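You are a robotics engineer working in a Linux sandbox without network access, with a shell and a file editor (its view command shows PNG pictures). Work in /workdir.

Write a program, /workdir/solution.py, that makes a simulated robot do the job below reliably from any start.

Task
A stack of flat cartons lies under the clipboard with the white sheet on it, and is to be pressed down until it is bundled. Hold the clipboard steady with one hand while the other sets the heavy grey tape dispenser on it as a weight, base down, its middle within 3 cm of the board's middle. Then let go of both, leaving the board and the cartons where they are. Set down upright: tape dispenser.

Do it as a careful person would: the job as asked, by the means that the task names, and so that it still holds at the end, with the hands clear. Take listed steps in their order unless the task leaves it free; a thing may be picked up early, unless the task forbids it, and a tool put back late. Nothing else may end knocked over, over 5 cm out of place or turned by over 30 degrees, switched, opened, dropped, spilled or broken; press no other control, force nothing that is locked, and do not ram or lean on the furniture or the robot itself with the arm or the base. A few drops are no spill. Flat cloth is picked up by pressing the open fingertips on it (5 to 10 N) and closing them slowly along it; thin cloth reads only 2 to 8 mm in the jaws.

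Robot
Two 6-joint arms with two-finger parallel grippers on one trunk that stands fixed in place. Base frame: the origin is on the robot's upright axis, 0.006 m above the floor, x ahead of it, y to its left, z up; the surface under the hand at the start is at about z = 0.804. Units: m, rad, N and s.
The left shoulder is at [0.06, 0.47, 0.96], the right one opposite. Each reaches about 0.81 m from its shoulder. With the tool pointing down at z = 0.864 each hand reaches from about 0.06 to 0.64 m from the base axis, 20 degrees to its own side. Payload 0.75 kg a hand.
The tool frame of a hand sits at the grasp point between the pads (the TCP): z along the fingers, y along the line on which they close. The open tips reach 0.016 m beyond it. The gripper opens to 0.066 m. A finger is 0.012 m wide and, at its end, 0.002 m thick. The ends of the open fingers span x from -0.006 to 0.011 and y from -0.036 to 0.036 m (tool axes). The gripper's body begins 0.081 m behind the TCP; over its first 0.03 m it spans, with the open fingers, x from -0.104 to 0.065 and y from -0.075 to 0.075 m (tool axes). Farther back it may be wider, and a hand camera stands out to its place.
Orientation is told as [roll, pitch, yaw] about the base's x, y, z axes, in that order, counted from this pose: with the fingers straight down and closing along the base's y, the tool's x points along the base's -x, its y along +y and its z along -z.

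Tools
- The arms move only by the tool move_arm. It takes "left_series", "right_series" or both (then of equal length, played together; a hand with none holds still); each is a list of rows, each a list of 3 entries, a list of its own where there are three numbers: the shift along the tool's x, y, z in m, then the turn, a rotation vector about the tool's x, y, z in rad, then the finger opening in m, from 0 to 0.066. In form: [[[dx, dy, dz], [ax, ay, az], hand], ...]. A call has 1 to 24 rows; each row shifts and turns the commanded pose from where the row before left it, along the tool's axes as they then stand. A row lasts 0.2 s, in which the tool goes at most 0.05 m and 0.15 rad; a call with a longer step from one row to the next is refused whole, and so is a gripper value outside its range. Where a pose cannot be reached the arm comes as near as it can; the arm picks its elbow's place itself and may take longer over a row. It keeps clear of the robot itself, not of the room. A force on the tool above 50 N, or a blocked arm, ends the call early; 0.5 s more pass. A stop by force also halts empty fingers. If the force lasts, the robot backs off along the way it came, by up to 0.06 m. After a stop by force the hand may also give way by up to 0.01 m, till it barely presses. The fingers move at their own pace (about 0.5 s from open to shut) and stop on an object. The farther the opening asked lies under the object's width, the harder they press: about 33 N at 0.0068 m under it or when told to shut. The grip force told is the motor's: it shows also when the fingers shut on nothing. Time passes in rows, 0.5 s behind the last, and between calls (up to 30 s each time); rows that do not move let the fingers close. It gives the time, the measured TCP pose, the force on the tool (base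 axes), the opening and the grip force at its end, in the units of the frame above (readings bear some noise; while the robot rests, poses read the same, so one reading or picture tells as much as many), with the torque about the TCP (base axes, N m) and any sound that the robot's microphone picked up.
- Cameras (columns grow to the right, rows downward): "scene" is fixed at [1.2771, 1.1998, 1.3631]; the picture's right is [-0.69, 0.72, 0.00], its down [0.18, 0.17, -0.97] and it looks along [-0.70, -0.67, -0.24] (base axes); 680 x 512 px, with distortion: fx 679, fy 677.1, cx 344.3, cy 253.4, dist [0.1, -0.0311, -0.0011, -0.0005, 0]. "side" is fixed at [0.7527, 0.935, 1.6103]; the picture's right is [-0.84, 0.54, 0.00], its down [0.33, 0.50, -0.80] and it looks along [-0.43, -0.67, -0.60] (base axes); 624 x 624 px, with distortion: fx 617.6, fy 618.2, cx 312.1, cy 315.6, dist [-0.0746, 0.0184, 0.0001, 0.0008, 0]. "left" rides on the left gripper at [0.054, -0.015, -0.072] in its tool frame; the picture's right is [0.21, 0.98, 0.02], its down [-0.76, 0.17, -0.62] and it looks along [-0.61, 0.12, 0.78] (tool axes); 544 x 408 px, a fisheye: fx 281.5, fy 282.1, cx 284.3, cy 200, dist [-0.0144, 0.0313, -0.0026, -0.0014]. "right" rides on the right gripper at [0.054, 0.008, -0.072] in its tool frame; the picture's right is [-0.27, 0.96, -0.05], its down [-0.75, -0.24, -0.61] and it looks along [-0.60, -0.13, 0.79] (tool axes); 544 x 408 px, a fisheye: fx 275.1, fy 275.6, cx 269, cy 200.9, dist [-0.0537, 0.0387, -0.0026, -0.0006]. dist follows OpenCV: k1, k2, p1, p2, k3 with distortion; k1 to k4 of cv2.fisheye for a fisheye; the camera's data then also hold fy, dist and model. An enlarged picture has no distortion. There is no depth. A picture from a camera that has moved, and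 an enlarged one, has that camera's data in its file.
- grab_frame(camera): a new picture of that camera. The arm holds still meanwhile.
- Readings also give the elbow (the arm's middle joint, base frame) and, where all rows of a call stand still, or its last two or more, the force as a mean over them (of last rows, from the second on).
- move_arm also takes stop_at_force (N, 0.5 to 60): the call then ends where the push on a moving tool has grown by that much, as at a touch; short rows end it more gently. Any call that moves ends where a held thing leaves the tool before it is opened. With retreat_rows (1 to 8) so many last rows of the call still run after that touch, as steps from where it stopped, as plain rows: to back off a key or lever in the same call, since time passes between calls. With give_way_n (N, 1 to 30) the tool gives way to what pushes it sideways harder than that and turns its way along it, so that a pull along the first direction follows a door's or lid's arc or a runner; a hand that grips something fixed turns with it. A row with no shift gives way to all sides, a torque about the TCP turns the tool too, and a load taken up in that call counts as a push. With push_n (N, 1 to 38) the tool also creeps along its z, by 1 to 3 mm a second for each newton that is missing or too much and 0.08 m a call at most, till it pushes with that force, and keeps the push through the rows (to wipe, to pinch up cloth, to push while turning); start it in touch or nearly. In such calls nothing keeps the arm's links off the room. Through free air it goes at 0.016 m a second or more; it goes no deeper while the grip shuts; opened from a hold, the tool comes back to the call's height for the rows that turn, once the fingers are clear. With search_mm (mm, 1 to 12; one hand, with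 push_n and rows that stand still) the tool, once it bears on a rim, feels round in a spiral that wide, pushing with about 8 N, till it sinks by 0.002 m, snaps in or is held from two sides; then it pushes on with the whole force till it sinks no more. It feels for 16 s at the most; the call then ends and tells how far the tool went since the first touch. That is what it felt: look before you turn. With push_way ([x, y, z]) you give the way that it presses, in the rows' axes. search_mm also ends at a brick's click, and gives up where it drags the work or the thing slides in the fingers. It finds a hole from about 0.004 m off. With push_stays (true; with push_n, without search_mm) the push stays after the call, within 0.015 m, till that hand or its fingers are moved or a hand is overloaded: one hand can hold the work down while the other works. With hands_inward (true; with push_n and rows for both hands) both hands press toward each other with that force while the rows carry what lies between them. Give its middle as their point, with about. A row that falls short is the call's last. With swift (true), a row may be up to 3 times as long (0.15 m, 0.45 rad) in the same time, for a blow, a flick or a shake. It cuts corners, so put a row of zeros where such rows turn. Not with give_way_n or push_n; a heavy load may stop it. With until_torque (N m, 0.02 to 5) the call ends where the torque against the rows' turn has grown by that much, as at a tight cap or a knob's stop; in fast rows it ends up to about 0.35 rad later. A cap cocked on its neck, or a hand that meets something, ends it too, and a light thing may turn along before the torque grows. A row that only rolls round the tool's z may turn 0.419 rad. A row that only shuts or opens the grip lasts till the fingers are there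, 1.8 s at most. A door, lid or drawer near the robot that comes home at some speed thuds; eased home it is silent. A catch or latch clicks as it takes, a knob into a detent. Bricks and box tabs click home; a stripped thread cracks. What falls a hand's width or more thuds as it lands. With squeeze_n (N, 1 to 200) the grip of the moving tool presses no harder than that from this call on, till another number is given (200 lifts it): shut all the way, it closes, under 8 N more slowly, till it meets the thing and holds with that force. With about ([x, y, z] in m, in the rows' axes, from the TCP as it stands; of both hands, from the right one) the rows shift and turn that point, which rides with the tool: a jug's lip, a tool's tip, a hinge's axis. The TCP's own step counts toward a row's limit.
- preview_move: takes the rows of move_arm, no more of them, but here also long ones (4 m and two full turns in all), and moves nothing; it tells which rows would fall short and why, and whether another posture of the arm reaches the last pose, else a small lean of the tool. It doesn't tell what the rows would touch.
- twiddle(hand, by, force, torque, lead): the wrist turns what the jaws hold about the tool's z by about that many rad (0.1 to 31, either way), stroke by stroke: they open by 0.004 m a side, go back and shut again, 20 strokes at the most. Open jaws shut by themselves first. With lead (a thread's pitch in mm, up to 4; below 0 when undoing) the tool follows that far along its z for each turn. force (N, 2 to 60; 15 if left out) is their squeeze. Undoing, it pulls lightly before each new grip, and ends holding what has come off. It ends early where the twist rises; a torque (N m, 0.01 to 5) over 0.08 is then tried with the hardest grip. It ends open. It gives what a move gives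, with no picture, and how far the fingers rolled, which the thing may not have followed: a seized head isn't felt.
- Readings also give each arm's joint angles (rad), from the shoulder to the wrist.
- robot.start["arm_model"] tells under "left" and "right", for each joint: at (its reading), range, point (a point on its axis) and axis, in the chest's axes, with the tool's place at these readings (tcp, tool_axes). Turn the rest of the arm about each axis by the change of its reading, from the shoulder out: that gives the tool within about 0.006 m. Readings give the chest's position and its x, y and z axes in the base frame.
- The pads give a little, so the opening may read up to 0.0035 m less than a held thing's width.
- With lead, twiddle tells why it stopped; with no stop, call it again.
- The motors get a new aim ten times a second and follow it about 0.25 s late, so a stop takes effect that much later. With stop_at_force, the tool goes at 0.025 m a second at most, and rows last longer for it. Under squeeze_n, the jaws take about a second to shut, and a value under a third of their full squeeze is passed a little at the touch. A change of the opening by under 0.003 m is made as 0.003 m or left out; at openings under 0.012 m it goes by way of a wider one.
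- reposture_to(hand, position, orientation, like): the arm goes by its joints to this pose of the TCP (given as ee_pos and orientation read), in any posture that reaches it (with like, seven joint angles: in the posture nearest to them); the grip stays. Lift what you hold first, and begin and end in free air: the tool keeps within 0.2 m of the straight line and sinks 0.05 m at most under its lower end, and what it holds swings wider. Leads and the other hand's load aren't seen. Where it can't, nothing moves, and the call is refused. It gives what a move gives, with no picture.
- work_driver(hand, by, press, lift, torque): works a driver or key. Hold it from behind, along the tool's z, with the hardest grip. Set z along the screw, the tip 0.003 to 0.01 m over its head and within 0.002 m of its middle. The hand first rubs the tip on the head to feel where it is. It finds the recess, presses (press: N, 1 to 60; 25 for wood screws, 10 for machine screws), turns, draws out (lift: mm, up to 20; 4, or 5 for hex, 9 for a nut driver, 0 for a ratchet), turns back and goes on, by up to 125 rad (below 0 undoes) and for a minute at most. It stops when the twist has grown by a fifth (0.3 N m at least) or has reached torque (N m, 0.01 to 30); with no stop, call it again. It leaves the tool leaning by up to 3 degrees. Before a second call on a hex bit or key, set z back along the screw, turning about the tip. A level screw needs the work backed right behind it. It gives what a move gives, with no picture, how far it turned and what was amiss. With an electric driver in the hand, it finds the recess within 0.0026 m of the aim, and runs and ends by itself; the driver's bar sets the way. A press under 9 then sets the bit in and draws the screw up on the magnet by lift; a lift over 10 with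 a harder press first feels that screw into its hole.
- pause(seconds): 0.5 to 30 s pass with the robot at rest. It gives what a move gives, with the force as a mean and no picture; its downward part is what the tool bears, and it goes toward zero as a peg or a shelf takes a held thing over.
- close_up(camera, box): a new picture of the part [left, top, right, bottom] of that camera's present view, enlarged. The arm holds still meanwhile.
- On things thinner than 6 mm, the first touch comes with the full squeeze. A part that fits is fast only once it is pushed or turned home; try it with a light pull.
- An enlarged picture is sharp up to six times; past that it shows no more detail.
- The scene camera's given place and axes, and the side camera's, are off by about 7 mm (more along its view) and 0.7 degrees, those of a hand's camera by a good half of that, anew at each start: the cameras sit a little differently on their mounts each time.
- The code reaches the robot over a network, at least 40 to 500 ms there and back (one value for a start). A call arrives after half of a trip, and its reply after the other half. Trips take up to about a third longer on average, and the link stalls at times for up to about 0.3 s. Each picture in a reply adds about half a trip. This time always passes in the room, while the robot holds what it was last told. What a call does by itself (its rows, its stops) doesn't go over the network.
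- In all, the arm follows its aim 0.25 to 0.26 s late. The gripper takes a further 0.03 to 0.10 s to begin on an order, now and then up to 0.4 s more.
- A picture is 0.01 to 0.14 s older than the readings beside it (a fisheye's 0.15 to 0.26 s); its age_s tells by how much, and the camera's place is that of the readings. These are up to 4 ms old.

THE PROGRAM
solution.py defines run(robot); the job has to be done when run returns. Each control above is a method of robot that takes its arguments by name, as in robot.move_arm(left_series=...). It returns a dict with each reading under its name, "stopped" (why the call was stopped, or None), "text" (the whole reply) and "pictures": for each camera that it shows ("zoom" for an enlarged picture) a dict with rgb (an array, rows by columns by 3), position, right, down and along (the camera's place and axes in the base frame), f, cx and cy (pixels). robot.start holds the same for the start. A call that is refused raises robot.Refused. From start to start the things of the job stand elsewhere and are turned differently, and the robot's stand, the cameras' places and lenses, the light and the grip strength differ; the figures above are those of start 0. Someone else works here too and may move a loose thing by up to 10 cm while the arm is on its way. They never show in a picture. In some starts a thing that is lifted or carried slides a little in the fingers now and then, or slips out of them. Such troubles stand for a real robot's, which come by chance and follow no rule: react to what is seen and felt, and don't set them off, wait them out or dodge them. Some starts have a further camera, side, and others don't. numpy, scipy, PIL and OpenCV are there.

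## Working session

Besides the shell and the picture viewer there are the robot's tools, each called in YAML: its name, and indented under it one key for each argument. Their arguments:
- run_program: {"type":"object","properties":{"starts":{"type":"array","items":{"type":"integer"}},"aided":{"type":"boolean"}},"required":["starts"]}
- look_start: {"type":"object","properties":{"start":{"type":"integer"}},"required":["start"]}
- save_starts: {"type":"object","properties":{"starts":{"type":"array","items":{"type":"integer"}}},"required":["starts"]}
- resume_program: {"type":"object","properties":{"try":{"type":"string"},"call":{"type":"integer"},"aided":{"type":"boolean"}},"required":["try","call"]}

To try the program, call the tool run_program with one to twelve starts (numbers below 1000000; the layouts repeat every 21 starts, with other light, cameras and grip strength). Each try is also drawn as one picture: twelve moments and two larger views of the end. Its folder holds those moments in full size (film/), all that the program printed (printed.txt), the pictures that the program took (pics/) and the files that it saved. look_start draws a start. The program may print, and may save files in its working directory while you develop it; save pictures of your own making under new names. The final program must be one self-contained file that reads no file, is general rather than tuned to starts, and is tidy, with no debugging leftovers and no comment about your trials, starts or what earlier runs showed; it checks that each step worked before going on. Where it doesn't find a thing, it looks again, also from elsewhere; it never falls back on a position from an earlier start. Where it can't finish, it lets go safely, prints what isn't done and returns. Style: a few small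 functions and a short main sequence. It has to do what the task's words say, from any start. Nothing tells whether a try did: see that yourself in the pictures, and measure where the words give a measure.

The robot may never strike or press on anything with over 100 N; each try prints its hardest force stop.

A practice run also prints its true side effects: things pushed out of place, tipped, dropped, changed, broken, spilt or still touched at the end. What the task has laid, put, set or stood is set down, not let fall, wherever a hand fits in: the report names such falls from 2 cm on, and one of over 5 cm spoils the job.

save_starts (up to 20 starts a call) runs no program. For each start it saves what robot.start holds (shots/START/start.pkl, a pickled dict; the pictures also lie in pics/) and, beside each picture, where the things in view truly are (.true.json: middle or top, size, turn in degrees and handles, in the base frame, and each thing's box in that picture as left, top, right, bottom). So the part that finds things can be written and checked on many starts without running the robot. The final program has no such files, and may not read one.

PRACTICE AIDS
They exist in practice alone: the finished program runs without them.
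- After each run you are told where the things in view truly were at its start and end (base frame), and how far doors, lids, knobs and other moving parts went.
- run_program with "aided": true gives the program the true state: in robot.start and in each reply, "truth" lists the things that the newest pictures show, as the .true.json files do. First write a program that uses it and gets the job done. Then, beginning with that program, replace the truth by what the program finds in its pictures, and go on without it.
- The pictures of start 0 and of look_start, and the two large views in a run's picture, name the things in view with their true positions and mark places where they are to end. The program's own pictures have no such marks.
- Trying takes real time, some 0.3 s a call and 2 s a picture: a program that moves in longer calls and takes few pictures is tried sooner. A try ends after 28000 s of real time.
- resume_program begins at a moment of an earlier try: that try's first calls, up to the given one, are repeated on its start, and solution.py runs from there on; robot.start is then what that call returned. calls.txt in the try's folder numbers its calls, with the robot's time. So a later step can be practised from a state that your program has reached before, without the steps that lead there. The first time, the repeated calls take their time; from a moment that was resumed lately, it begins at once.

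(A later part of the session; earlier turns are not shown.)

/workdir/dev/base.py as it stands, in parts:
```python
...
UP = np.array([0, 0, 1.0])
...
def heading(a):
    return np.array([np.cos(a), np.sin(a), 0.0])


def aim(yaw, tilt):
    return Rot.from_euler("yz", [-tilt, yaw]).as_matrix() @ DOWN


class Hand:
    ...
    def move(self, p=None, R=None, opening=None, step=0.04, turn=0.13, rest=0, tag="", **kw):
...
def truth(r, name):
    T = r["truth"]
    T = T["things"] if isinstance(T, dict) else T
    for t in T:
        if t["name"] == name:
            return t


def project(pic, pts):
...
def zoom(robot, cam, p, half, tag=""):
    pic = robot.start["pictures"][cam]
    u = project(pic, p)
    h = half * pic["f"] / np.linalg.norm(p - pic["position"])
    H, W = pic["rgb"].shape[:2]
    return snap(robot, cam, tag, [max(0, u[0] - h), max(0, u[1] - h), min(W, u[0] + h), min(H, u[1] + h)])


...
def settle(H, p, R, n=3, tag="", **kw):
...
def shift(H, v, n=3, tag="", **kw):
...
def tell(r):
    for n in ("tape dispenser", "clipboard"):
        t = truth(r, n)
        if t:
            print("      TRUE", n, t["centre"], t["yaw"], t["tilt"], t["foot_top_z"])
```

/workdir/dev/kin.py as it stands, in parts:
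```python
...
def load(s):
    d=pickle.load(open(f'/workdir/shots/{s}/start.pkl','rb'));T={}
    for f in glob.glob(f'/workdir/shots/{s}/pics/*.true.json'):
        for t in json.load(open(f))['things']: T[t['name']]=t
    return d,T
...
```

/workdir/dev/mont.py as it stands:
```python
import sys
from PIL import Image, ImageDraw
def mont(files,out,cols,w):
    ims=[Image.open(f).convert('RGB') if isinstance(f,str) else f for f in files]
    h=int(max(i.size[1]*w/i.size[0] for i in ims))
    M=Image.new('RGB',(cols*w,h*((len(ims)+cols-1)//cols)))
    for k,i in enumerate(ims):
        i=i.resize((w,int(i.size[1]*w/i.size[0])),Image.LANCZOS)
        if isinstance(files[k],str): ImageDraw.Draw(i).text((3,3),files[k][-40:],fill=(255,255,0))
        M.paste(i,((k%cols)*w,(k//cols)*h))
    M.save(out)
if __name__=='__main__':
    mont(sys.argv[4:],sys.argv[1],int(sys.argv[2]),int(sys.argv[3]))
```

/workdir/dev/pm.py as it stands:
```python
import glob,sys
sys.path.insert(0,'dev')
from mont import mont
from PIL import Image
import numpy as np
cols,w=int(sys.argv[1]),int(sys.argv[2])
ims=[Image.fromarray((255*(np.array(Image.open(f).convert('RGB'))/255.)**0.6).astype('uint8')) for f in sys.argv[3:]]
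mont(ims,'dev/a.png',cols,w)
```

run_program:
  starts: [7]
  aided: true

```text
start 7: the program ran to its end; ended at 70 s after 72 calls; force stops 0; side effects: tape dispenser was let fall 4 cm into its place; picture: runs/005_start7/film.png
truly, at the start (base frame, m): tape dispenser middle [0.456, 0.188, 0.746], turned -94.0 degrees; clipboard middle [0.508, -0.08, 0.806], turned 176.0 degrees; blue screen cloth middle [0.398, 0.345, 0.714], its own corners [[0.478, 0.416, 0.715], [0.331, 0.425, 0.714], [0.323, 0.279, 0.714], [0.468, 0.271, 0.714]], 100% lying open; puzzle box middle [0.508, -0.08, 0.745], turned 176.0 degrees
truly, at the end (base frame, m): tape dispenser middle [0.455, 0.193, 0.746], turned -99.0 degrees; clipboard middle [0.516, -0.084, 0.806], turned 173.0 degrees; puzzle box middle [0.509, -0.08, 0.745], turned 176.0 degrees; computer mouse middle [0.48, -0.336, 0.728], turned -88.0 degrees; left mouse button middle [0.502, -0.321, 0.731], slid to -0.0 (shut 0.0, open 0.001); mouse wheel middle [0.506, -0.335, 0.733], turned to 0.0 degrees (shut 0.0, open 360.0); right mouse button middle [0.503, -0.349, 0.731], slid to -0.0 (shut 0.0, open 0.001); black dish middle [0.459, -0.456, 0.732], turned 176.0 degrees; top desk drawer middle [0.492, 0.076, 0.584], slid to 0.0 (shut 0.0, open 0.364); keyboard esc key middle [0.201, -0.389, 0.649], slid to -0.0 (shut 0.0, open 0.003); keyboard tick key middle [0.177, -0.386, 0.647], slid to -0.0 (shut 0.0, open 0.003); keyboard f one key middle [0.197, -0.425, 0.649], slid to -0.0 (shut 0.0, open 0.003); keyboard one key middle [0.175, -0.404, 0.647], slid to -0.0 (shut 0.0, open 0.003); keyboard tab key middle [0.158, -0.389, 0.646], slid to -0.0 (shut 0.0, open 0.003); keyboard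 f two key middle [0.195, -0.443, 0.649], slid to -0.0 (shut 0.0, open 0.003); keyboard two key middle [0.173, -0.422, 0.647], slid to -0.0 (shut 0.0, open 0.003)
truly, parts that move: left mouse button slides from 0 (shut) to 1 (open) mm: -0 at the start, -0 to -0 on the way, -0 at the end; mouse wheel turns from 0 (shut) to 360 (open) degrees: 0 at the start, 0 to 0 on the way, 0 at the end; right mouse button slides from 0 (shut) to 1 (open) mm: -0 at the start, -0 to -0 on the way, -0 at the end; second binder clip lever turns from 0 (shut) to 38 (open) degrees: -0 at the start, -0 to -0 on the way, -0 at the end; first binder clip lever turns from 0 (shut) to 38 (open) degrees: -0 at the start, -0 to -0 on the way, -0 at the end; keyboard esc key slides from 0 (shut) to 3 (open) mm: -0 at the start, -0 to -0 on the way, -0 at the end; keyboard tick key slides from 0 (shut) to 3 (open) mm: -0 at the start, -0 to -0 on the way, -0 at the end; keyboard f one key slides from 0 (shut) to 3 (open) mm: -0 at the start, -0 to -0 on the way, -0 at the end
E tape dispenser [0.455, 0.193, 0.746] -99.0 0 [0.711, 0.78]
      TRUE clipboard [0.508, -0.08, 0.81] 176.0 5 [0.786, 0.833]
lower left t 52.2 err [ 2.3 -1.5  6.3] [ 0.2 -0.5  0.1] F [-2.2, 3.6, 5.3] w 0.0 17.5 q [ 0.89  0.89  0.    1.13 -0.    0.34  0.  ] None []
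      TRUE tape dispenser [0.455, 0.193, 0.746] -99.0 0 [0.711, 0.78]
      TRUE clipboard [0.508, -0.08, 0.81] 176.0 5 [0.786, 0.833]
lower left t 54.0 err [ 2.5 -2.  10.1] [-0.  -0.6 -0. ] F [-0.2, 1.9, 5.2] w 0.0 17.2 q [ 0.89  0.91  0.    1.13 -0.    0.32  0.  ] None []
      TRUE tape dispenser [0.455, 0.193, 0.746] -99.0 0 [0.711, 0.78]
      TRUE clipboard [0.508, -0.08, 0.809] 176.0 5 [0.786, 0.833]
lower left t 55.9 err [ 4.8 -2.8 19. ] [-0.5 -1.3  0.2] F [-11.8, 15.3, 11.0] w 0.0 17.6 q [ 0.89  0.92  0.    1.13 -0.01  0.29  0.01] None []
      TRUE tape dispenser [0.455, 0.193, 0.746] -99.0 0 [0.711, 0.78]
      TRUE clipboard [0.51, -0.081, 0.808] 175.0 6 [0.787, 0.829]
lower left t 57.8 err [ 8.5 -4.5 30.2] [-1.7 -2.2  0.1] F [-9.5, 13.0, 16.1] w 0.0 17.3 q [ 0.88  0.92  0.    1.13 -0.01  0.26  0.01] None []
      TRUE tape dispenser [0.455, 0.193, 0.746] -99.0 0 [0.711, 0.78]
      TRUE clipboard [0.513, -0.084, 0.807] 174.0 5 [0.787, 0.827]
lower left t 59.6 err [  8.3 -10.7  41.5] [-2.6 -3.  -0.1] F [-8.7, 9.6, 17.2] w 0.0 17.4 q [ 0.89  0.94  0.    1.12 -0.02  0.24  0.01] None []
      TRUE tape dispenser [0.455, 0.193, 0.746] -99.0 0 [0.711, 0.78]
      TRUE clipboard [0.515, -0.085, 0.807] 173.0 5 [0.788, 0.826]
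open left t 61.9 err [  9.7 -12.1  46. ] [-2.9 -3.9 -0.6] F [5.9, -7.4, 0.8] w 0.0659 0.0 q [ 0.89  0.93  0.    1.12 -0.02  0.23  0.01] None []
      TRUE tape dispenser [0.455, 0.193, 0.746] -99.0 0 [0.711, 0.78]
      TRUE clipboard [0.515, -0.085, 0.808] 173.0 4 [0.787, 0.829]
up left t 64.9 err [ -7.5   8.3 -22.3] [-1.9 -2.6 -0.2] F [10.6, -13.4, -6.7] w 0.0659 0.0 q [ 0.89  0.76  0.    1.26 -0.01  0.29  0.01] None []
release right t 66.5 err [-0.4  2.   0.7] [0.9 0.4 0.2] F [-0.2, -0.6, 4.4] w 0.0659 0.1 q [ 0.48  0.86  0.    2.36  2.79  1.62 -1.61] None []
out right t 68.1 err [6.1 4.4 1.2] [ 1.3 -0.2  0.2] F [8.2, 4.5, 2.0] w 0.0659 0.0 q [ 0.35  0.92  0.    2.52  2.64  1.83 -1.73] None []
up right t 69.5 err [ 1.3  2.7 -6.8] [ 0.8  0.9 -0.1] F [7.9, 2.9, -10.5] w 0.0659 0.0 q [ 0.35  0.17  0.    2.74  2.65  1.33 -1.46] None []
      TRUE tape dispenser [0.455, 0.193, 0.746] -99.0 0 [0.711, 0.78]
      TRUE clipboard [0.516, -0.084, 0.806] 173.0 0 [0.797, 0.814]
```

```bash
cd /workdir; sed -e 's/ q \[[^]]*\]//' -e 's/None \[\]//' runs/005_start7/printed.txt | head -62 | cut -c1-200; python3 dev/pm.py 4 480 $(ls runs/005_start7/pics/*.png | grep -v 000_ | head -16)
```

```text
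turn right t 3.5 err [-1.2  4.8  6.8] [ 0.7 -0.4  0.3] F [4.3, 3.6, 7.4] w 0.0659 0.1 
down right t 4.7 err [-1.6  3.4  6.2] [0.7 0.3 0. ] F [-5.4, 0.3, 10.4] w 0.0659 0.1 
   fix right t 5.5 err [-2.   3.2  4.6] [0.8 0.7 0. ] F [-4.4, 0.3, 11.1] w 0.0659 0.0 
   fix right t 6.3 err [-1.2  2.9  2.8] [0.7 0.7 0.2] F [-7.7, -0.2, 7.1] w 0.0659 0.2 
   fix right t 7.1 err [-0.3  2.5  0.6] [0.6 0.6 0.3] F [-7.1, -2.5, 0.5] w 0.0659 0.1 
level right t 8.1 err [0.1 2.4 6.4] [0.5 0.3 0.1] F [-2.9, -1.0, 9.9] w 0.0659 0.0 
   fix right t 8.9 err [0.  3.  6.5] [ 0.5  0.2 -0.2] F [-1.6, -2.4, 11.1] w 0.0659 0.0 
in right t 10.6 err [-3.4 -0.8 -2.7] [-0.   1.3 -0.4] F [-8.0, -7.9, -1.2] w 0.0659 0.0 
   fix right t 11.4 err [-3.9 -0.3 -7. ] [-0.3  1.8 -0.2] F [-7.0, -5.1, -7.1] w 0.0659 0.1 
   fix right t 12.1 err [-4.1  0.5 -8.3] [-0.1  1.7  0. ] F [-6.6, -1.2, -4.6] w 0.0659 0.1 
   fix right t 12.9 err [-3.2  1.  -8. ] [0.3 1.5 0.2] F [-6.5, -1.3, -9.2] w 0.0659 0.0 
pinch right t 19.1 err [-0.8  1.6 -2.2] [0.6 0.9 0. ] F [-5.4, -2.1, 0.2] w 0.0059 8.6 
      TRUE tape dispenser [0.456, 0.188, 0.746] -94.0 0 [0.711, 0.78]
      TRUE clipboard [0.508, -0.08, 0.81] 176.0 5 [0.786, 0.834]
      TRUE tape dispenser [0.456, 0.188, 0.746] -94.0 0 [0.711, 0.78]
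      TRUE clipboard [0.508, -0.08, 0.81] 176.0 5 [0.786, 0.834]
over left t 22.6 err [-2.9 -0.3  0.3] [-0.4  0.2  0.2] F [-16.2, 7.6, 0.1] w 0.0659 0.0 
      TRUE tape dispenser [0.456, 0.188, 0.746] -94.0 0 [0.711, 0.78]
      TRUE clipboard [0.508, -0.08, 0.81] 176.0 5 [0.786, 0.834]
over left t 23.7 err [ 0.8 -3.2  7.5] [-0.4 -0.5 -0.4] F [3.9, -1.8, 5.2] w 0.0659 0.1 
      TRUE tape dispenser [0.456, 0.188, 0.746] -94.0 0 [0.711, 0.78]
      TRUE clipboard [0.508, -0.08, 0.81] 176.0 5 [0.786, 0.834]
tilt left t 25.4 err [ 1.6 -3.4  6. ] [-0.3 -0.7 -0.1] F [4.0, -1.5, 4.2] w 0.0659 0.1 
   fix left t 26.1 err [ 1.3 -3.5  5.5] [-0.9 -0.6 -0.3] F [-0.9, -1.7, 4.7] w 0.0659 0.1 
hover left t 27.2 err [-1.8 -2.   4.4] [-0.7  0.   0.1] F [-9.8, 3.2, 6.3] w 0.0659 0.2 
   fix left t 28.0 err [-1.6 -1.3  3.1] [-0.4  0.2  0.2] F [-14.7, 4.5, 5.3] w 0.0659 0.0 
   fix left t 28.8 err [ 0.3 -1.7  3.1] [-0.5 -0.2  0.3] F [-8.2, 3.0, 5.6] w 0.0659 0.0 
   fix left t 29.6 err [ 1.8 -2.3  3.4] [-0.7 -0.4  0.2] F [-0.9, -0.6, 2.7] w 0.0659 0.1 
down left t 31.3 err [-1.1 -1.7  3.6] [-0.7  0.1  0. ] F [-10.7, 3.7, 8.2] w 0.0659 0.1 
   fix left t 32.1 err [-1.6 -1.5  2.4] [-0.7  0.3 -0.2] F [-14.0, 5.0, 8.9] w 0.0659 0.0 
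   fix left t 32.9 err [-1.2 -1.3  1.1] [-0.6  0.3 -0.2] F [-7.7, 4.4, 4.1] w 0.0659 0.1 
   fix left t 33.7 err [-0.8 -1.1 -0.2] [-0.6  0.5 -0.1] F [-5.7, 1.7, 2.6] w 0.0659 0.1 
      TRUE tape dispenser [0.456, 0.188, 0.746] -94.0 0 [0.711, 0.78]
      TRUE clipboard [0.508, -0.08, 0.81] 176.0 5 [0.786, 0.834]
grip left t 35.3 err [-1.3 -1.2 -0.3] [-0.6  0.5 -0.2] F [7.7, 2.4, 2.9] w 0.0554 22.3 
      TRUE tape dispenser [0.456, 0.188, 0.746] -94.0 0 [0.711, 0.78]
      TRUE clipboard [0.508, -0.08, 0.809] 176.0 5 [0.786, 0.833]
lift left t 38.0 err [ -1.5  -0.4 -13.6] [ 0.1  1.2 -0.1] F [-5.5, 0.9, -1.6] w 0.0 17.0 stopped in row 7 (left hand): the held thing left the tool; the commanded pose is now the measured one []
   fix left t 38.8 err [ -1.8  -0.5 -10.2] [ 0.1  1.  -0.3] F [10.2, -3.4, -8.1] w 0.0 17.3 
   fix left t 39.5 err [-1.2 -1.6 -8.1] [-0.   1.  -0.3] F [16.8, -4.5, -6.3] w 0.0 17.7 
   fix left t 40.3 err [-0.6 -1.6 -6.2] [-0.1  0.8 -0.3] F [16.0, -4.9, -5.0] w 0.0 17.6 
      TRUE tape dispenser [0.455, 0.193, 0.746] -99.0 0 [0.711, 0.78]
      TRUE clipboard [0.508, -0.08, 0.81] 176.0 5 [0.786, 0.833]
carry left t 44.0 err [0.7 5.  3.1] [ 0.3 -0.3  0.1] F [-14.8, 20.3, 1.8] w 0.0 17.4 
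   fix left t 44.8 err [1.9 4.  3.1] [ 0.5 -0.6  0.3] F [-16.3, 20.8, 2.8] w 0.0 17.4 
   fix left t 45.5 err [1.3 0.2 4.1] [ 0.  -0.6 -0. ] F [-5.5, 6.8, 2.5] w 0.0 17.3 
   fix left t 46.3 err [ 1.7 -1.5  4.2] [ 0.1 -0.6 -0.1] F [3.3, -3.1, 1.6] w 0.0 16.9 
      TRUE tape dispenser [0.455, 0.193, 0.746] -99.0 0 [0.711, 0.78]
      TRUE clipboard [0.508, -0.08, 0.81] 176.0 5 [0.786, 0.833]
      TRUE tape dispenser [0.455, 0.193, 0.746] -99.0 0 [0.711, 0.78]
      TRUE clipboard [0.508, -0.08, 0.81] 176.0 5 [0.786, 0.833]
      TRUE tape dispenser [0.455, 0.193, 0.746] -99.0 0 [0.711, 0.78]
      TRUE clipboard [0.508, -0.08, 0.81] 176.0 5 [0.786, 0.833]
lower left t 48.4 err [ 1.8 -1.1  9.6] [-0.1 -0.8  0. ] F [4.4, -6.2, 4.6] w 0.0 17.2 
      TRUE tape dispenser [0.455, 0.193, 0.746] -99.0 0 [0.711, 0.78]
      TRUE clipboard [0.508, -0.08, 0.81] 176.0 5 [0.786, 0.833]
lower left t 50.3 err [ 1.5 -0.5  4.8] [ 0.3 -0.4  0.1] F [-7.9, 10.4, 5.2] w 0.0 17.9 
      TRUE tape dispenser [0.455, 0.193, 0.746] -99.0 0 [0.711, 0.78]
      TRUE clipboard [0.508, -0.08, 0.81] 176.0 5 [0.786, 0.833]
lower left t 52.2 err [ 2.3 -1.5  6.3] [ 0.2 -0.5  0.1] F [-2.2, 3.6, 5.3] w 0.0 17.5 
      TRUE tape dispenser [0.455, 0.193, 0.746] -99.0 0 [0.711, 0.78]
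      TRUE clipboard [0.508, -0.08, 0.81] 176.0 5 [0.786, 0.833]
```

View /workdir/dev/a.png

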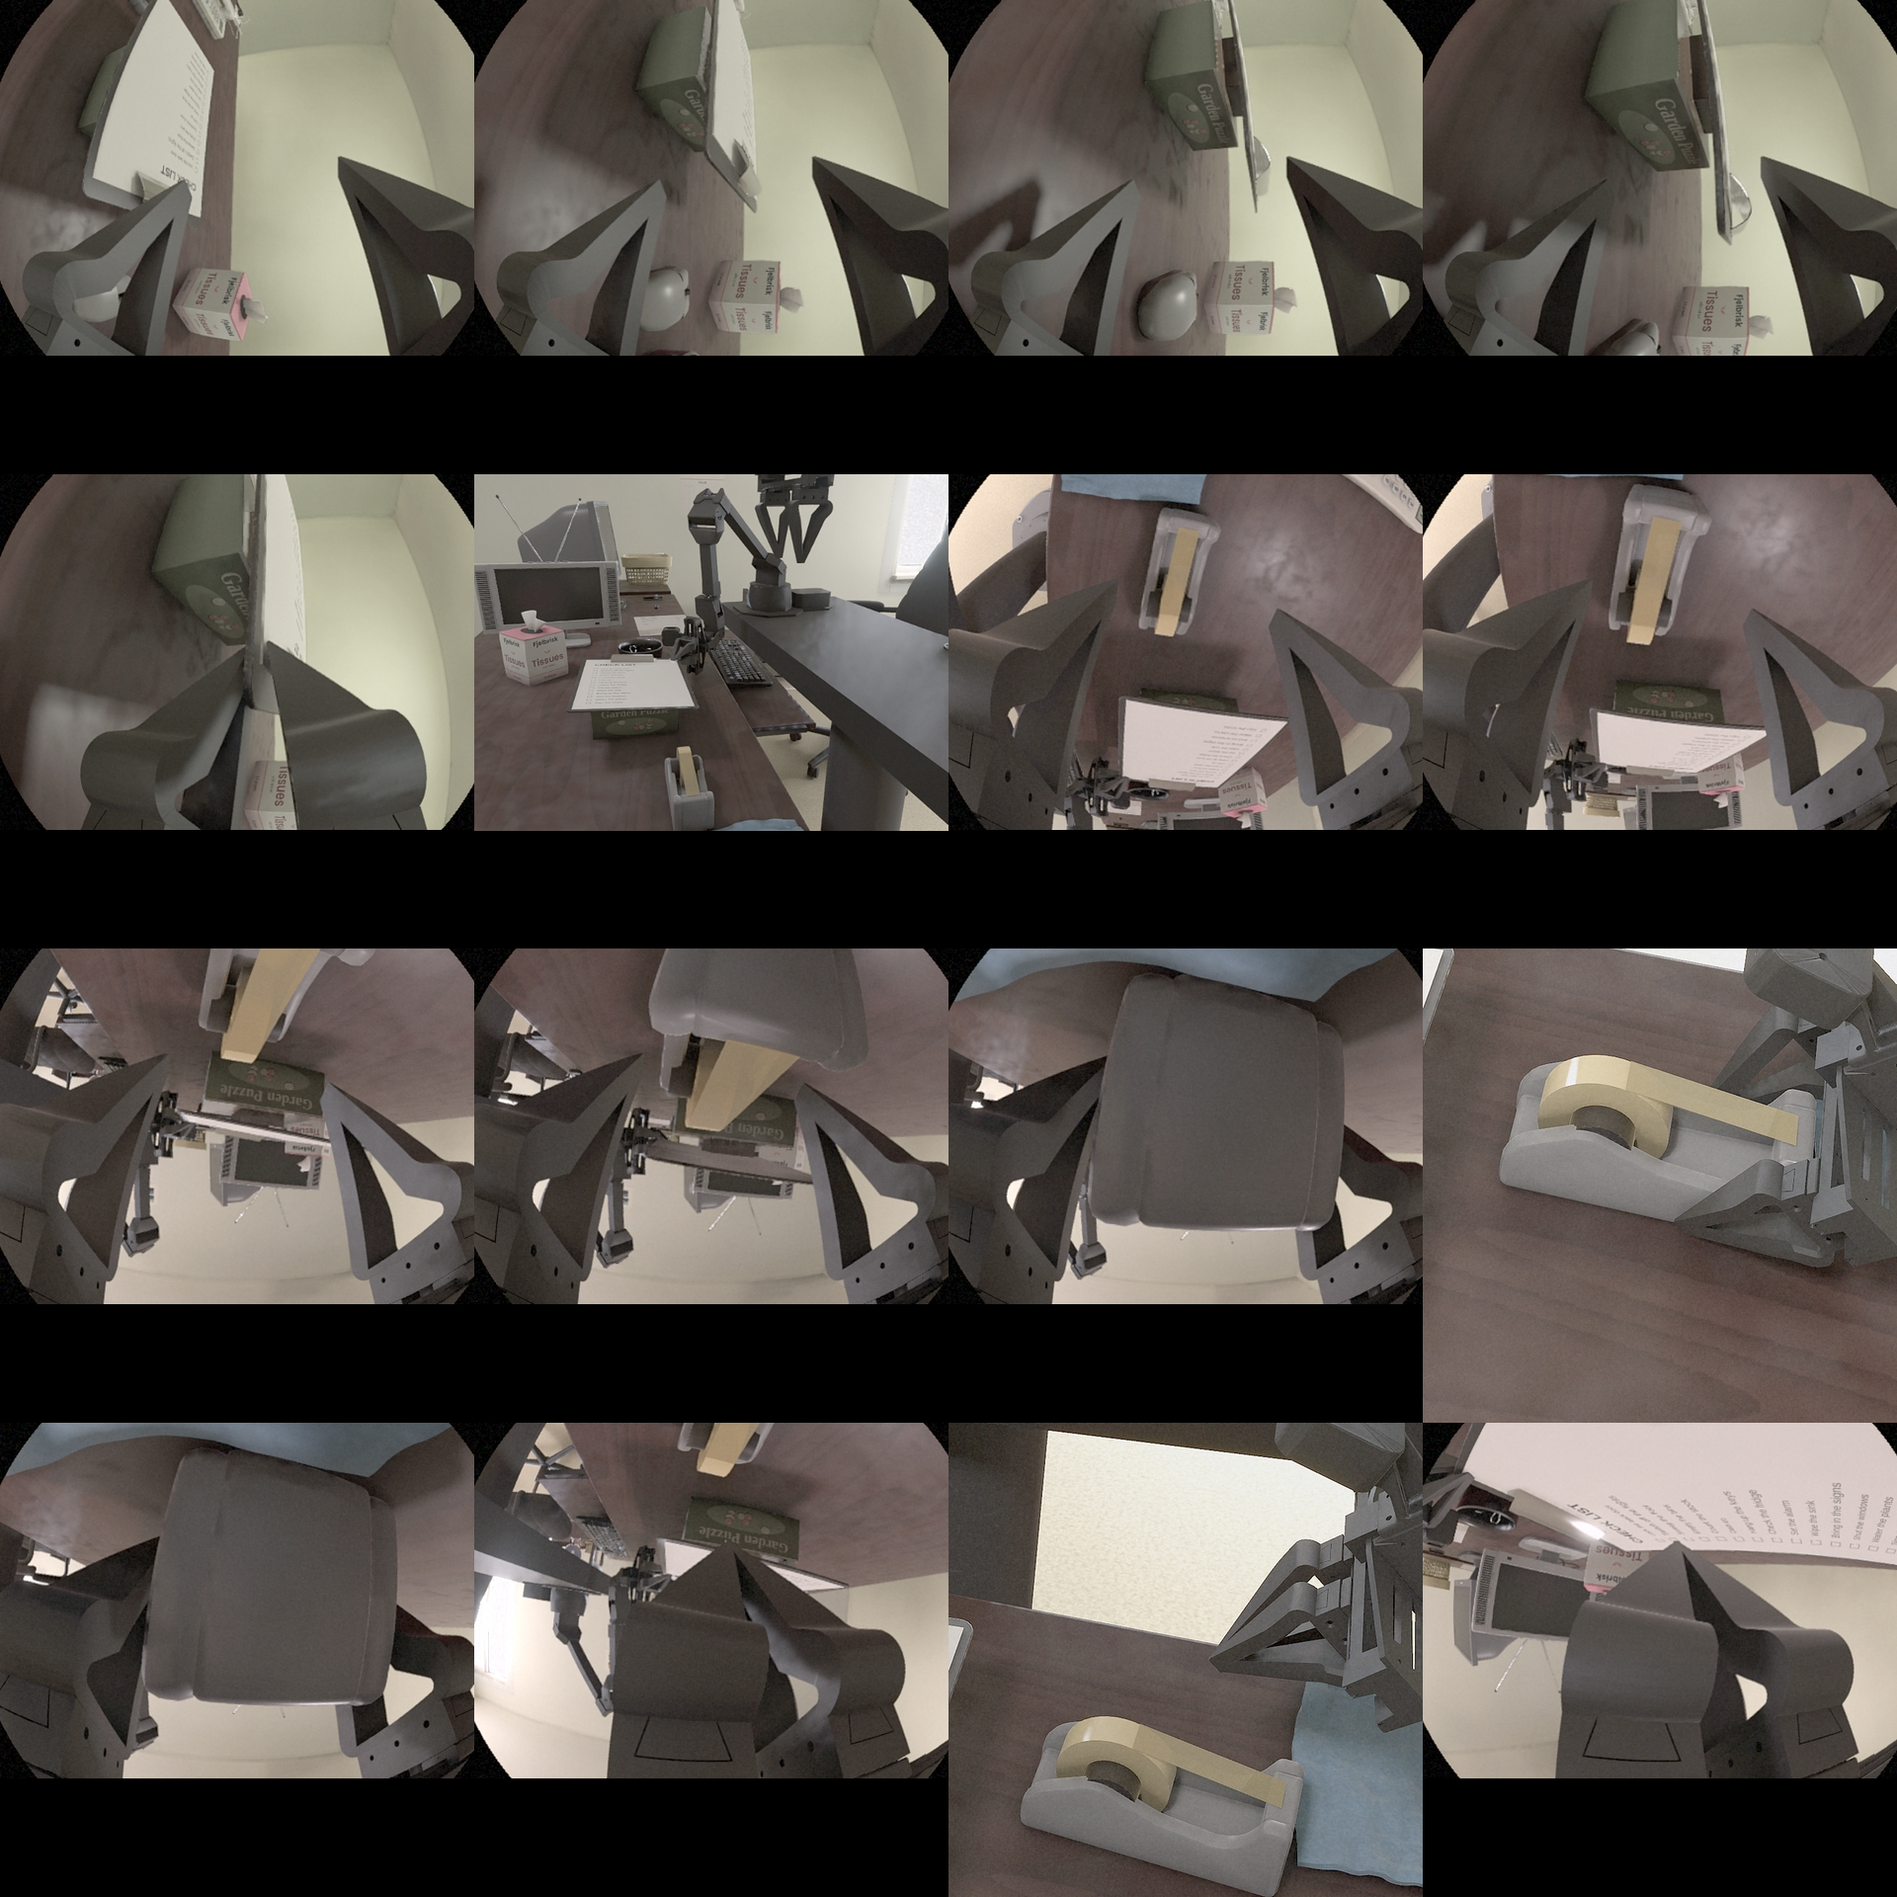

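```bash
cd /workdir; cut -c1-60 runs/005_start7/calls.txt | sed -n 18,46p; cat > dev/e4.py <<'E'
def main(robot):
    L = Hand(robot, "left")
    r = robot.start
    for off, tilt, hz in [(0.03, 45, 0.025), (0.015, 45, 0.025), (0.0, 45, 0.025), (-0.01, 35, 0.025), (0.0, 58, 0.03)]:
        print("=====", off, tilt, hz)
        D = truth(r, "tape dispenser")
        d, dy = np.array(D["centre"]), np.radians(D["yaw"])
        d[2] = D["foot_top_z"][0]
        g = d - heading(dy) * off + UP * hz
        settle(L, g + UP * 0.06, aim(dy, np.radians(tilt)), tag="tilt", opening=0.066)
        shift(L, -UP * 0.02, tag="hover")
        shift(L, -UP * 0.04, tag="down", step=0.008, n=1)
        tell(L.move(opening=0, rest=2, tag="grip"))
        for k in range(4):
            tell(L.move(L.p + UP * 0.017, step=0.008, tag="lift"))
        zoom(robot, "side", d + UP * 0.06, 0.13, "lift")
        tell(robot.pause(seconds=5))
        tell(robot.pause(seconds=5))
        tell(L.move(g, step=0.008, tag="lower"))
        tell(L.move(opening=0.066, rest=2, tag="open"))
        r = L.move(g + UP * 0.08, step=0.01, tag="up")
        tell(r)
E
cat dev/base.py dev/e4.py > solution.py
cat > dev/show.sh <<'E'
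#!/bin/bash
sed -e 's/ q \[[^]]*\]//' -e 's/None \[\]//' $1/printed.txt | grep -v "   fix" | cut -c1-190
E
chmod +x dev/show.sh
```

```text
18 19.3 s grab_frame
19 22.6 s move_arm
20 22.7 s grab_frame
21 23.7 s move_arm
22 23.8 s grab_frame
23 25.4 s move_arm
24 26.1 s move_arm
25 26.2 s grab_frame
26 27.2 s move_arm
27 28.0 s move_arm
28 28.8 s move_arm
29 29.6 s move_arm
30 29.6 s grab_frame
31 31.3 s move_arm
32 32.1 s move_arm
33 32.9 s move_arm
34 33.7 s move_arm
35 33.7 s grab_frame
36 33.9 s close_up
37 35.3 s move_arm
38 35.3 s grab_frame
39 38.0 s move_arm
40 38.8 s move_arm
41 39.5 s move_arm
42 40.3 s move_arm
43 40.4 s grab_frame
44 40.5 s close_up
45 44.0 s move_arm
46 44.8 s move_arm
```

run_program:
  starts: [7]
  aided: true

```text
start 7: the program ran to its end; ended at 160 s after 96 calls; force stops 0; side effects: none; picture: runs/006_start7/film.png
truly, at the start (base frame, m): tape dispenser middle [0.456, 0.188, 0.746], turned -94.0 degrees; clipboard middle [0.508, -0.08, 0.806], turned 176.0 degrees; blue screen cloth middle [0.398, 0.345, 0.714], its own corners [[0.478, 0.416, 0.715], [0.331, 0.425, 0.714], [0.323, 0.279, 0.714], [0.468, 0.271, 0.714]], 100% lying open; puzzle box middle [0.508, -0.08, 0.745], turned 176.0 degrees
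truly, at the end (base frame, m): tape dispenser middle [0.431, 0.19, 0.746], turned -92.0 degrees; clipboard middle [0.508, -0.08, 0.806], turned 176.0 degrees; blue screen cloth middle [0.398, 0.345, 0.714], its own corners [[0.478, 0.416, 0.715], [0.331, 0.424, 0.714], [0.323, 0.279, 0.714], [0.467, 0.271, 0.714]], 100% lying open; top desk drawer middle [0.492, 0.076, 0.584], slid to 0.0 (shut 0.0, open 0.364); puzzle box middle [0.508, -0.08, 0.745], turned 176.0 degrees; coiled handset cord middle [0.507, 0.471, 0.724]; telephone middle [0.688, 0.436, 0.731], turned -94.0 degrees; telephone handset middle [0.691, 0.48, 0.765], turned -94.0 degrees; middle desk drawer middle [0.491, 0.076, 0.435], slid to 0.0 (shut 0.0, open 0.364)
truly, parts that move: top desk drawer slides from 0 (shut) to 364 (open) mm: 0 at the start, 0 to 0 on the way, 0 at the end; middle desk drawer slides from 0 (shut) to 364 (open) mm: 0 at the start, 0 to 0 on the way, 0 at the end
  6.7] [-0.7 -0.1 -0.7] F [-10.1, 5.6, 11.2] w 0.0554 21.9 q [ 0.28  0.85  0.    1.81  1.49  0.97 -2.57] None []
      TRUE tape dispenser [0.437, 0.189, 0.746] -92.0 0 [0.711, 0.78]
      TRUE clipboard [0.508, -0.08, 0.806] 176.0 0 [0.797, 0.814]
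lift left t 138.3 err [-2.2 -2.9 -9.5] [-0.2  0.8 -0.8] F [14.6, -6.2, -15.5] w 0.0554 22.1 q [ 0.28  0.85  0.    1.81  1.48  0.97 -2.54] None []
      TRUE tape dispenser [0.436, 0.189, 0.746] -92.0 1 [0.711, 0.781]
      TRUE clipboard [0.508, -0.08, 0.806] 176.0 0 [0.797, 0.814]
lift left t 139.5 err [ -6.8  -1.3 -17.3] [ 0.4  2.1 -0.6] F [12.6, -5.9, -19.6] w 0.0554 22.0 q [ 0.28  0.81  0.    1.84  1.45  0.97 -2.5 ] None []
      TRUE tape dispenser [0.432, 0.191, 0.755] -92.0 2 [0.719, 0.791]
      TRUE clipboard [0.508, -0.08, 0.806] 176.0 0 [0.797, 0.814]
lift left t 140.7 err [ -5.5  -0.3 -18.8] [ 0.6  2.  -0.3] F [13.0, -6.4, -21.1] w 0.0554 22.2 q [ 0.28  0.77  0.    1.85  1.43  0.97 -2.46] None []
      TRUE tape dispenser [0.433, 0.192, 0.771] -91.0 2 [0.734, 0.807]
      TRUE clipboard [0.508, -0.08, 0.806] 176.0 0 [0.797, 0.814]
lift left t 141.8 err [ -5.2   0.1 -18.4] [ 0.6  2.  -0.3] F [13.7, -5.6, -19.6] w 0.0554 22.4 q [ 0.28  0.72  0.    1.86  1.4   0.98 -2.42] None []
      TRUE tape dispenser [0.433, 0.193, 0.788] -91.0 2 [0.752, 0.824]
      TRUE clipboard [0.508, -0.08, 0.806] 176.0 0 [0.797, 0.814]
      TRUE tape dispenser [0.433, 0.193, 0.788] -91.0 3 [0.752, 0.824]
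      TRUE clipboard [0.508, -0.08, 0.806] 176.0 0 [0.797, 0.814]
      TRUE tape dispenser [0.433, 0.193, 0.788] -91.0 3 [0.752, 0.824]
      TRUE clipboard [0.508, -0.08, 0.806] 176.0 0 [0.797, 0.814]
lower left t 155.2 err [-3.5 -0.2  0.5] [ 0.   0.9 -0.5] F [-12.8, 6.2, 5.4] w 0.0554 21.5 q [ 0.29  0.84  0.    1.84  1.49  0.96 -2.56] None []
      TRUE tape dispenser [0.432, 0.19, 0.746] -91.0 1 [0.711, 0.782]
      TRUE clipboard [0.508, -0.08, 0.806] 176.0 0 [0.797, 0.814]
open left t 157.4 err [-4.8  0.1 -0.5] [ 0.3  0.9 -0.8] F [-0.3, 0.7, 0.4] w 0.0659 0.1 q [ 0.29  0.84  0.    1.84  1.48  0.96 -2.55] None []
      TRUE tape dispenser [0.431, 0.19, 0.746] -92.0 0 [0.711, 0.78]
      TRUE clipboard [0.508, -0.08, 0.806] 176.0 0 [0.797, 0.814]
up left t 159.6 err [-1.1 -1.8 -8.8] [-0.3  0.9 -0.3] F [13.3, -4.9, -10.3] w 0.0659 0.1 q [ 0.29  0.64  0.    1.88  1.4   0.98 -2.38] None []
      TRUE tape dispenser [0.431, 0.19, 0.746] -92.0 0 [0.711, 0.78]
      TRUE clipboard [0.508, -0.08, 0.806] 176.0 0 [0.797, 0.814]
```

```bash
cd /workdir; dev/show.sh runs/006_start7 | grep -v clipboard | grep -E "===|TRUE|stopped" | sed 's/ *TRUE tape dispenser//' | awk '/===/{print "";print;next}{printf "%s |",$0}' ; python3 dev/pm.py 5 380 $(ls runs/006_start7/pics/*.png | grep -v 000_ | head -16)
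```

```text
===== 0.03 45 0.025
 [0.456, 0.188, 0.746] -94.0 0 [0.711, 0.78] | [0.456, 0.188, 0.746] -93.0 1 [0.711, 0.781] | [0.455, 0.19, 0.754] -94.0 2 [0.718, 0.79] | [0.456, 0.19, 0.772] -93.0 2 [0.736, 0.808] | [0.456, 0.19, 0.789] -94.0 2 [0.752, 0.825] | [0.456, 0.19, 0.789] -94.0 2 [0.752, 0.825] | [0.456, 0.19, 0.789] -94.0 2 [0.752, 0.825] | [0.452, 0.189, 0.746] -94.0 1 [0.711, 0.781] | [0.452, 0.189, 0.746] -93.0 0 [0.711, 0.78] | [0.452, 0.189, 0.746] -93.0 0 [0.711, 0.78] |
===== 0.015 45 0.025
 [0.45, 0.19, 0.746] -93.0 0 [0.711, 0.78] | [0.449, 0.19, 0.746] -92.0 1 [0.711, 0.782] | [0.444, 0.193, 0.756] -93.0 2 [0.72, 0.792] | [0.445, 0.192, 0.773] -93.0 2 [0.737, 0.809] | [0.444, 0.193, 0.789] -93.0 2 [0.753, 0.825] | [0.444, 0.193, 0.789] -93.0 2 [0.753, 0.825] | [0.444, 0.193, 0.789] -93.0 2 [0.753, 0.825] | [0.446, 0.188, 0.75] -93.0 1 [0.715, 0.785] | [0.445, 0.19, 0.746] -94.0 0 [0.711, 0.78] | [0.445, 0.19, 0.746] -94.0 0 [0.711, 0.78] |
===== 0.0 45 0.025
 [0.445, 0.19, 0.746] -94.0 0 [0.711, 0.78] | [0.444, 0.191, 0.746] -94.0 0 [0.711, 0.78] | [0.438, 0.194, 0.755] -94.0 2 [0.719, 0.791] | [0.44, 0.194, 0.772] -94.0 2 [0.736, 0.808] | [0.441, 0.194, 0.788] -94.0 2 [0.752, 0.824] | [0.441, 0.194, 0.789] -94.0 2 [0.753, 0.825] | [0.441, 0.194, 0.789] -94.0 2 [0.753, 0.825] | [0.439, 0.191, 0.746] -94.0 1 [0.711, 0.781] | [0.438, 0.191, 0.746] -94.0 0 [0.711, 0.78] | [0.438, 0.191, 0.746] -94.0 0 [0.711, 0.78] |
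===== -0.01 35 0.025
 [0.438, 0.191, 0.746] -94.0 1 [0.711, 0.781] | [0.437, 0.191, 0.746] -93.0 0 [0.711, 0.781] | [0.433, 0.194, 0.752] -94.0 1 [0.716, 0.789] | [0.434, 0.194, 0.746] -92.0 0 [0.711, 0.78] | [0.432, 0.195, 0.756] -91.0 4 [0.716, 0.795] | [0.432, 0.195, 0.755] -91.0 4 [0.715, 0.795] | [0.432, 0.195, 0.755] -91.0 5 [0.715, 0.796] | [0.437, 0.189, 0.746] -92.0 0 [0.711, 0.78] | [0.437, 0.189, 0.746] -92.0 0 [0.711, 0.78] | [0.437, 0.189, 0.746] -92.0 0 [0.711, 0.78] |
===== 0.0 58 0.03
 [0.437, 0.189, 0.746] -92.0 0 [0.711, 0.78] | [0.436, 0.189, 0.746] -92.0 1 [0.711, 0.781] | [0.432, 0.191, 0.755] -92.0 2 [0.719, 0.791] | [0.433, 0.192, 0.771] -91.0 2 [0.734, 0.807] | [0.433, 0.193, 0.788] -91.0 2 [0.752, 0.824] | [0.433, 0.193, 0.788] -91.0 3 [0.752, 0.824] | [0.433, 0.193, 0.788] -91.0 3 [0.752, 0.824] | [0.432, 0.19, 0.746] -91.0 1 [0.711, 0.782] | [0.431, 0.19, 0.746] -92.0 0 [0.711, 0.78] | [0.431, 0.19, 0.746] -92.0 0 [0.711, 0.78] |
```

View /workdir/dev/a.png

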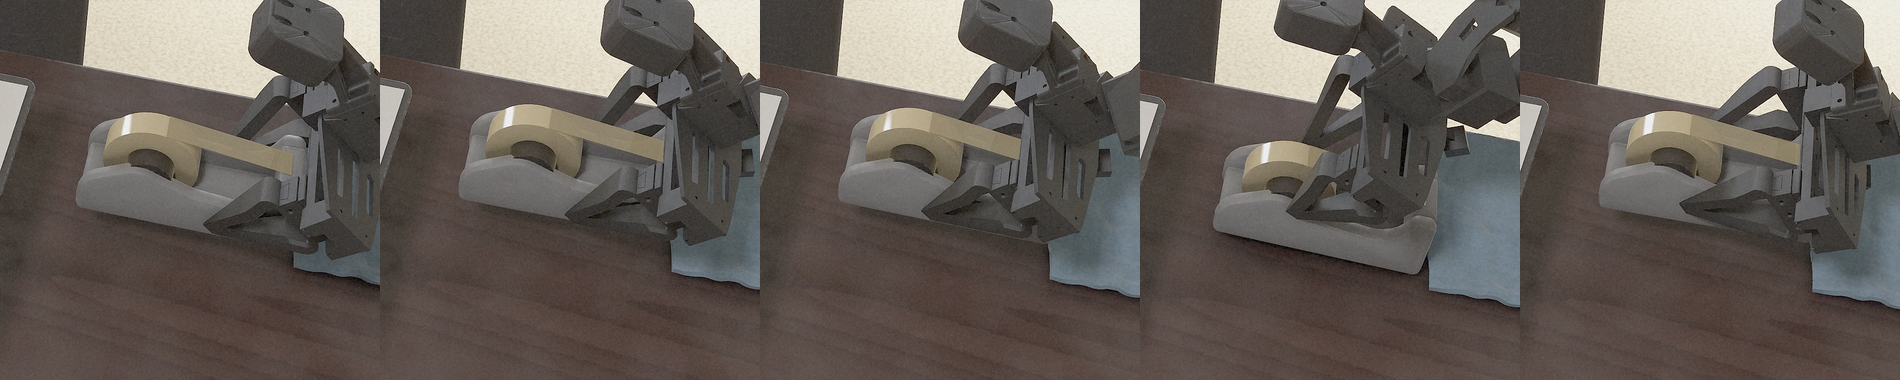

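```bash
cd /workdir; cat > dev/rect.py <<'E'
import sys;sys.path.insert(0,'dev')
from kin import *
from PIL import Image,ImageDraw
from mont import mont
def rect(pic,o,ex,ey,xr,yr,k=5):
    X,Y=np.meshgrid(np.arange(xr[0],xr[1],1/k),np.arange(yr[1],yr[0],-1/k))
    uv=project(pic,o+X[...,None]*ex/1000+Y[...,None]*ey/1000).astype('f4')
    im=cv2.remap(pic['rgb'],uv[...,0],uv[...,1],cv2.INTER_CUBIC)
    im=Image.fromarray((255*np.clip(im/130.,0,1)**0.7).astype('uint8'));d=ImageDraw.Draw(im)
    for x in range(xr[0],xr[1],10):
        for y in range(yr[0],yr[1],10):
            u,v=(x-xr[0])*k,(yr[1]-y)*k;d.line([u-2,v,u+2,v],fill='cyan');d.line([u,v-2,u,v+2],fill='cyan')
        d.text(((x-xr[0])*k,0),str(x),fill='yellow')
    for y in range(yr[0],yr[1],10): d.text((0,(yr[1]-y)*k-5),str(y),fill='yellow')
    return im
if __name__=='__main__':
    st,LOG=pickle.load(open('runs/003_start22/log.pkl','rb'))
    D=truth(st,'tape dispenser');s=0.307/0.32;d=np.array(D['centre']);d[2]=D['foot_top_z'][0];a=np.radians(D['yaw'])
    ex,ey=heading(a)*s,heading(a+np.pi/2)*s
    ims=[]
    for i in (3,4):
        pic=LOG[i][4]['pictures']['zoom']
        ims.append(rect(pic,d+ey*0.028,ex,UP*s,(-100,100),(-30,100),4))
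    for i in (3,4):
        pic=LOG[i][4]['pictures']['zoom'];print(pic['rgb'].shape)
        im=Image.fromarray((255*np.clip(pic['rgb']/130.,0,1)**0.7).astype('uint8'));B=Image.new('RGB',(800,624));B.paste(im);ims.append(B)
    mont(ims[2:]+ims[:2],'dev/a.png',2,800)
E
python3 dev/rect.py
```

```text
(513, 680, 3)
(624, 624, 3)
```

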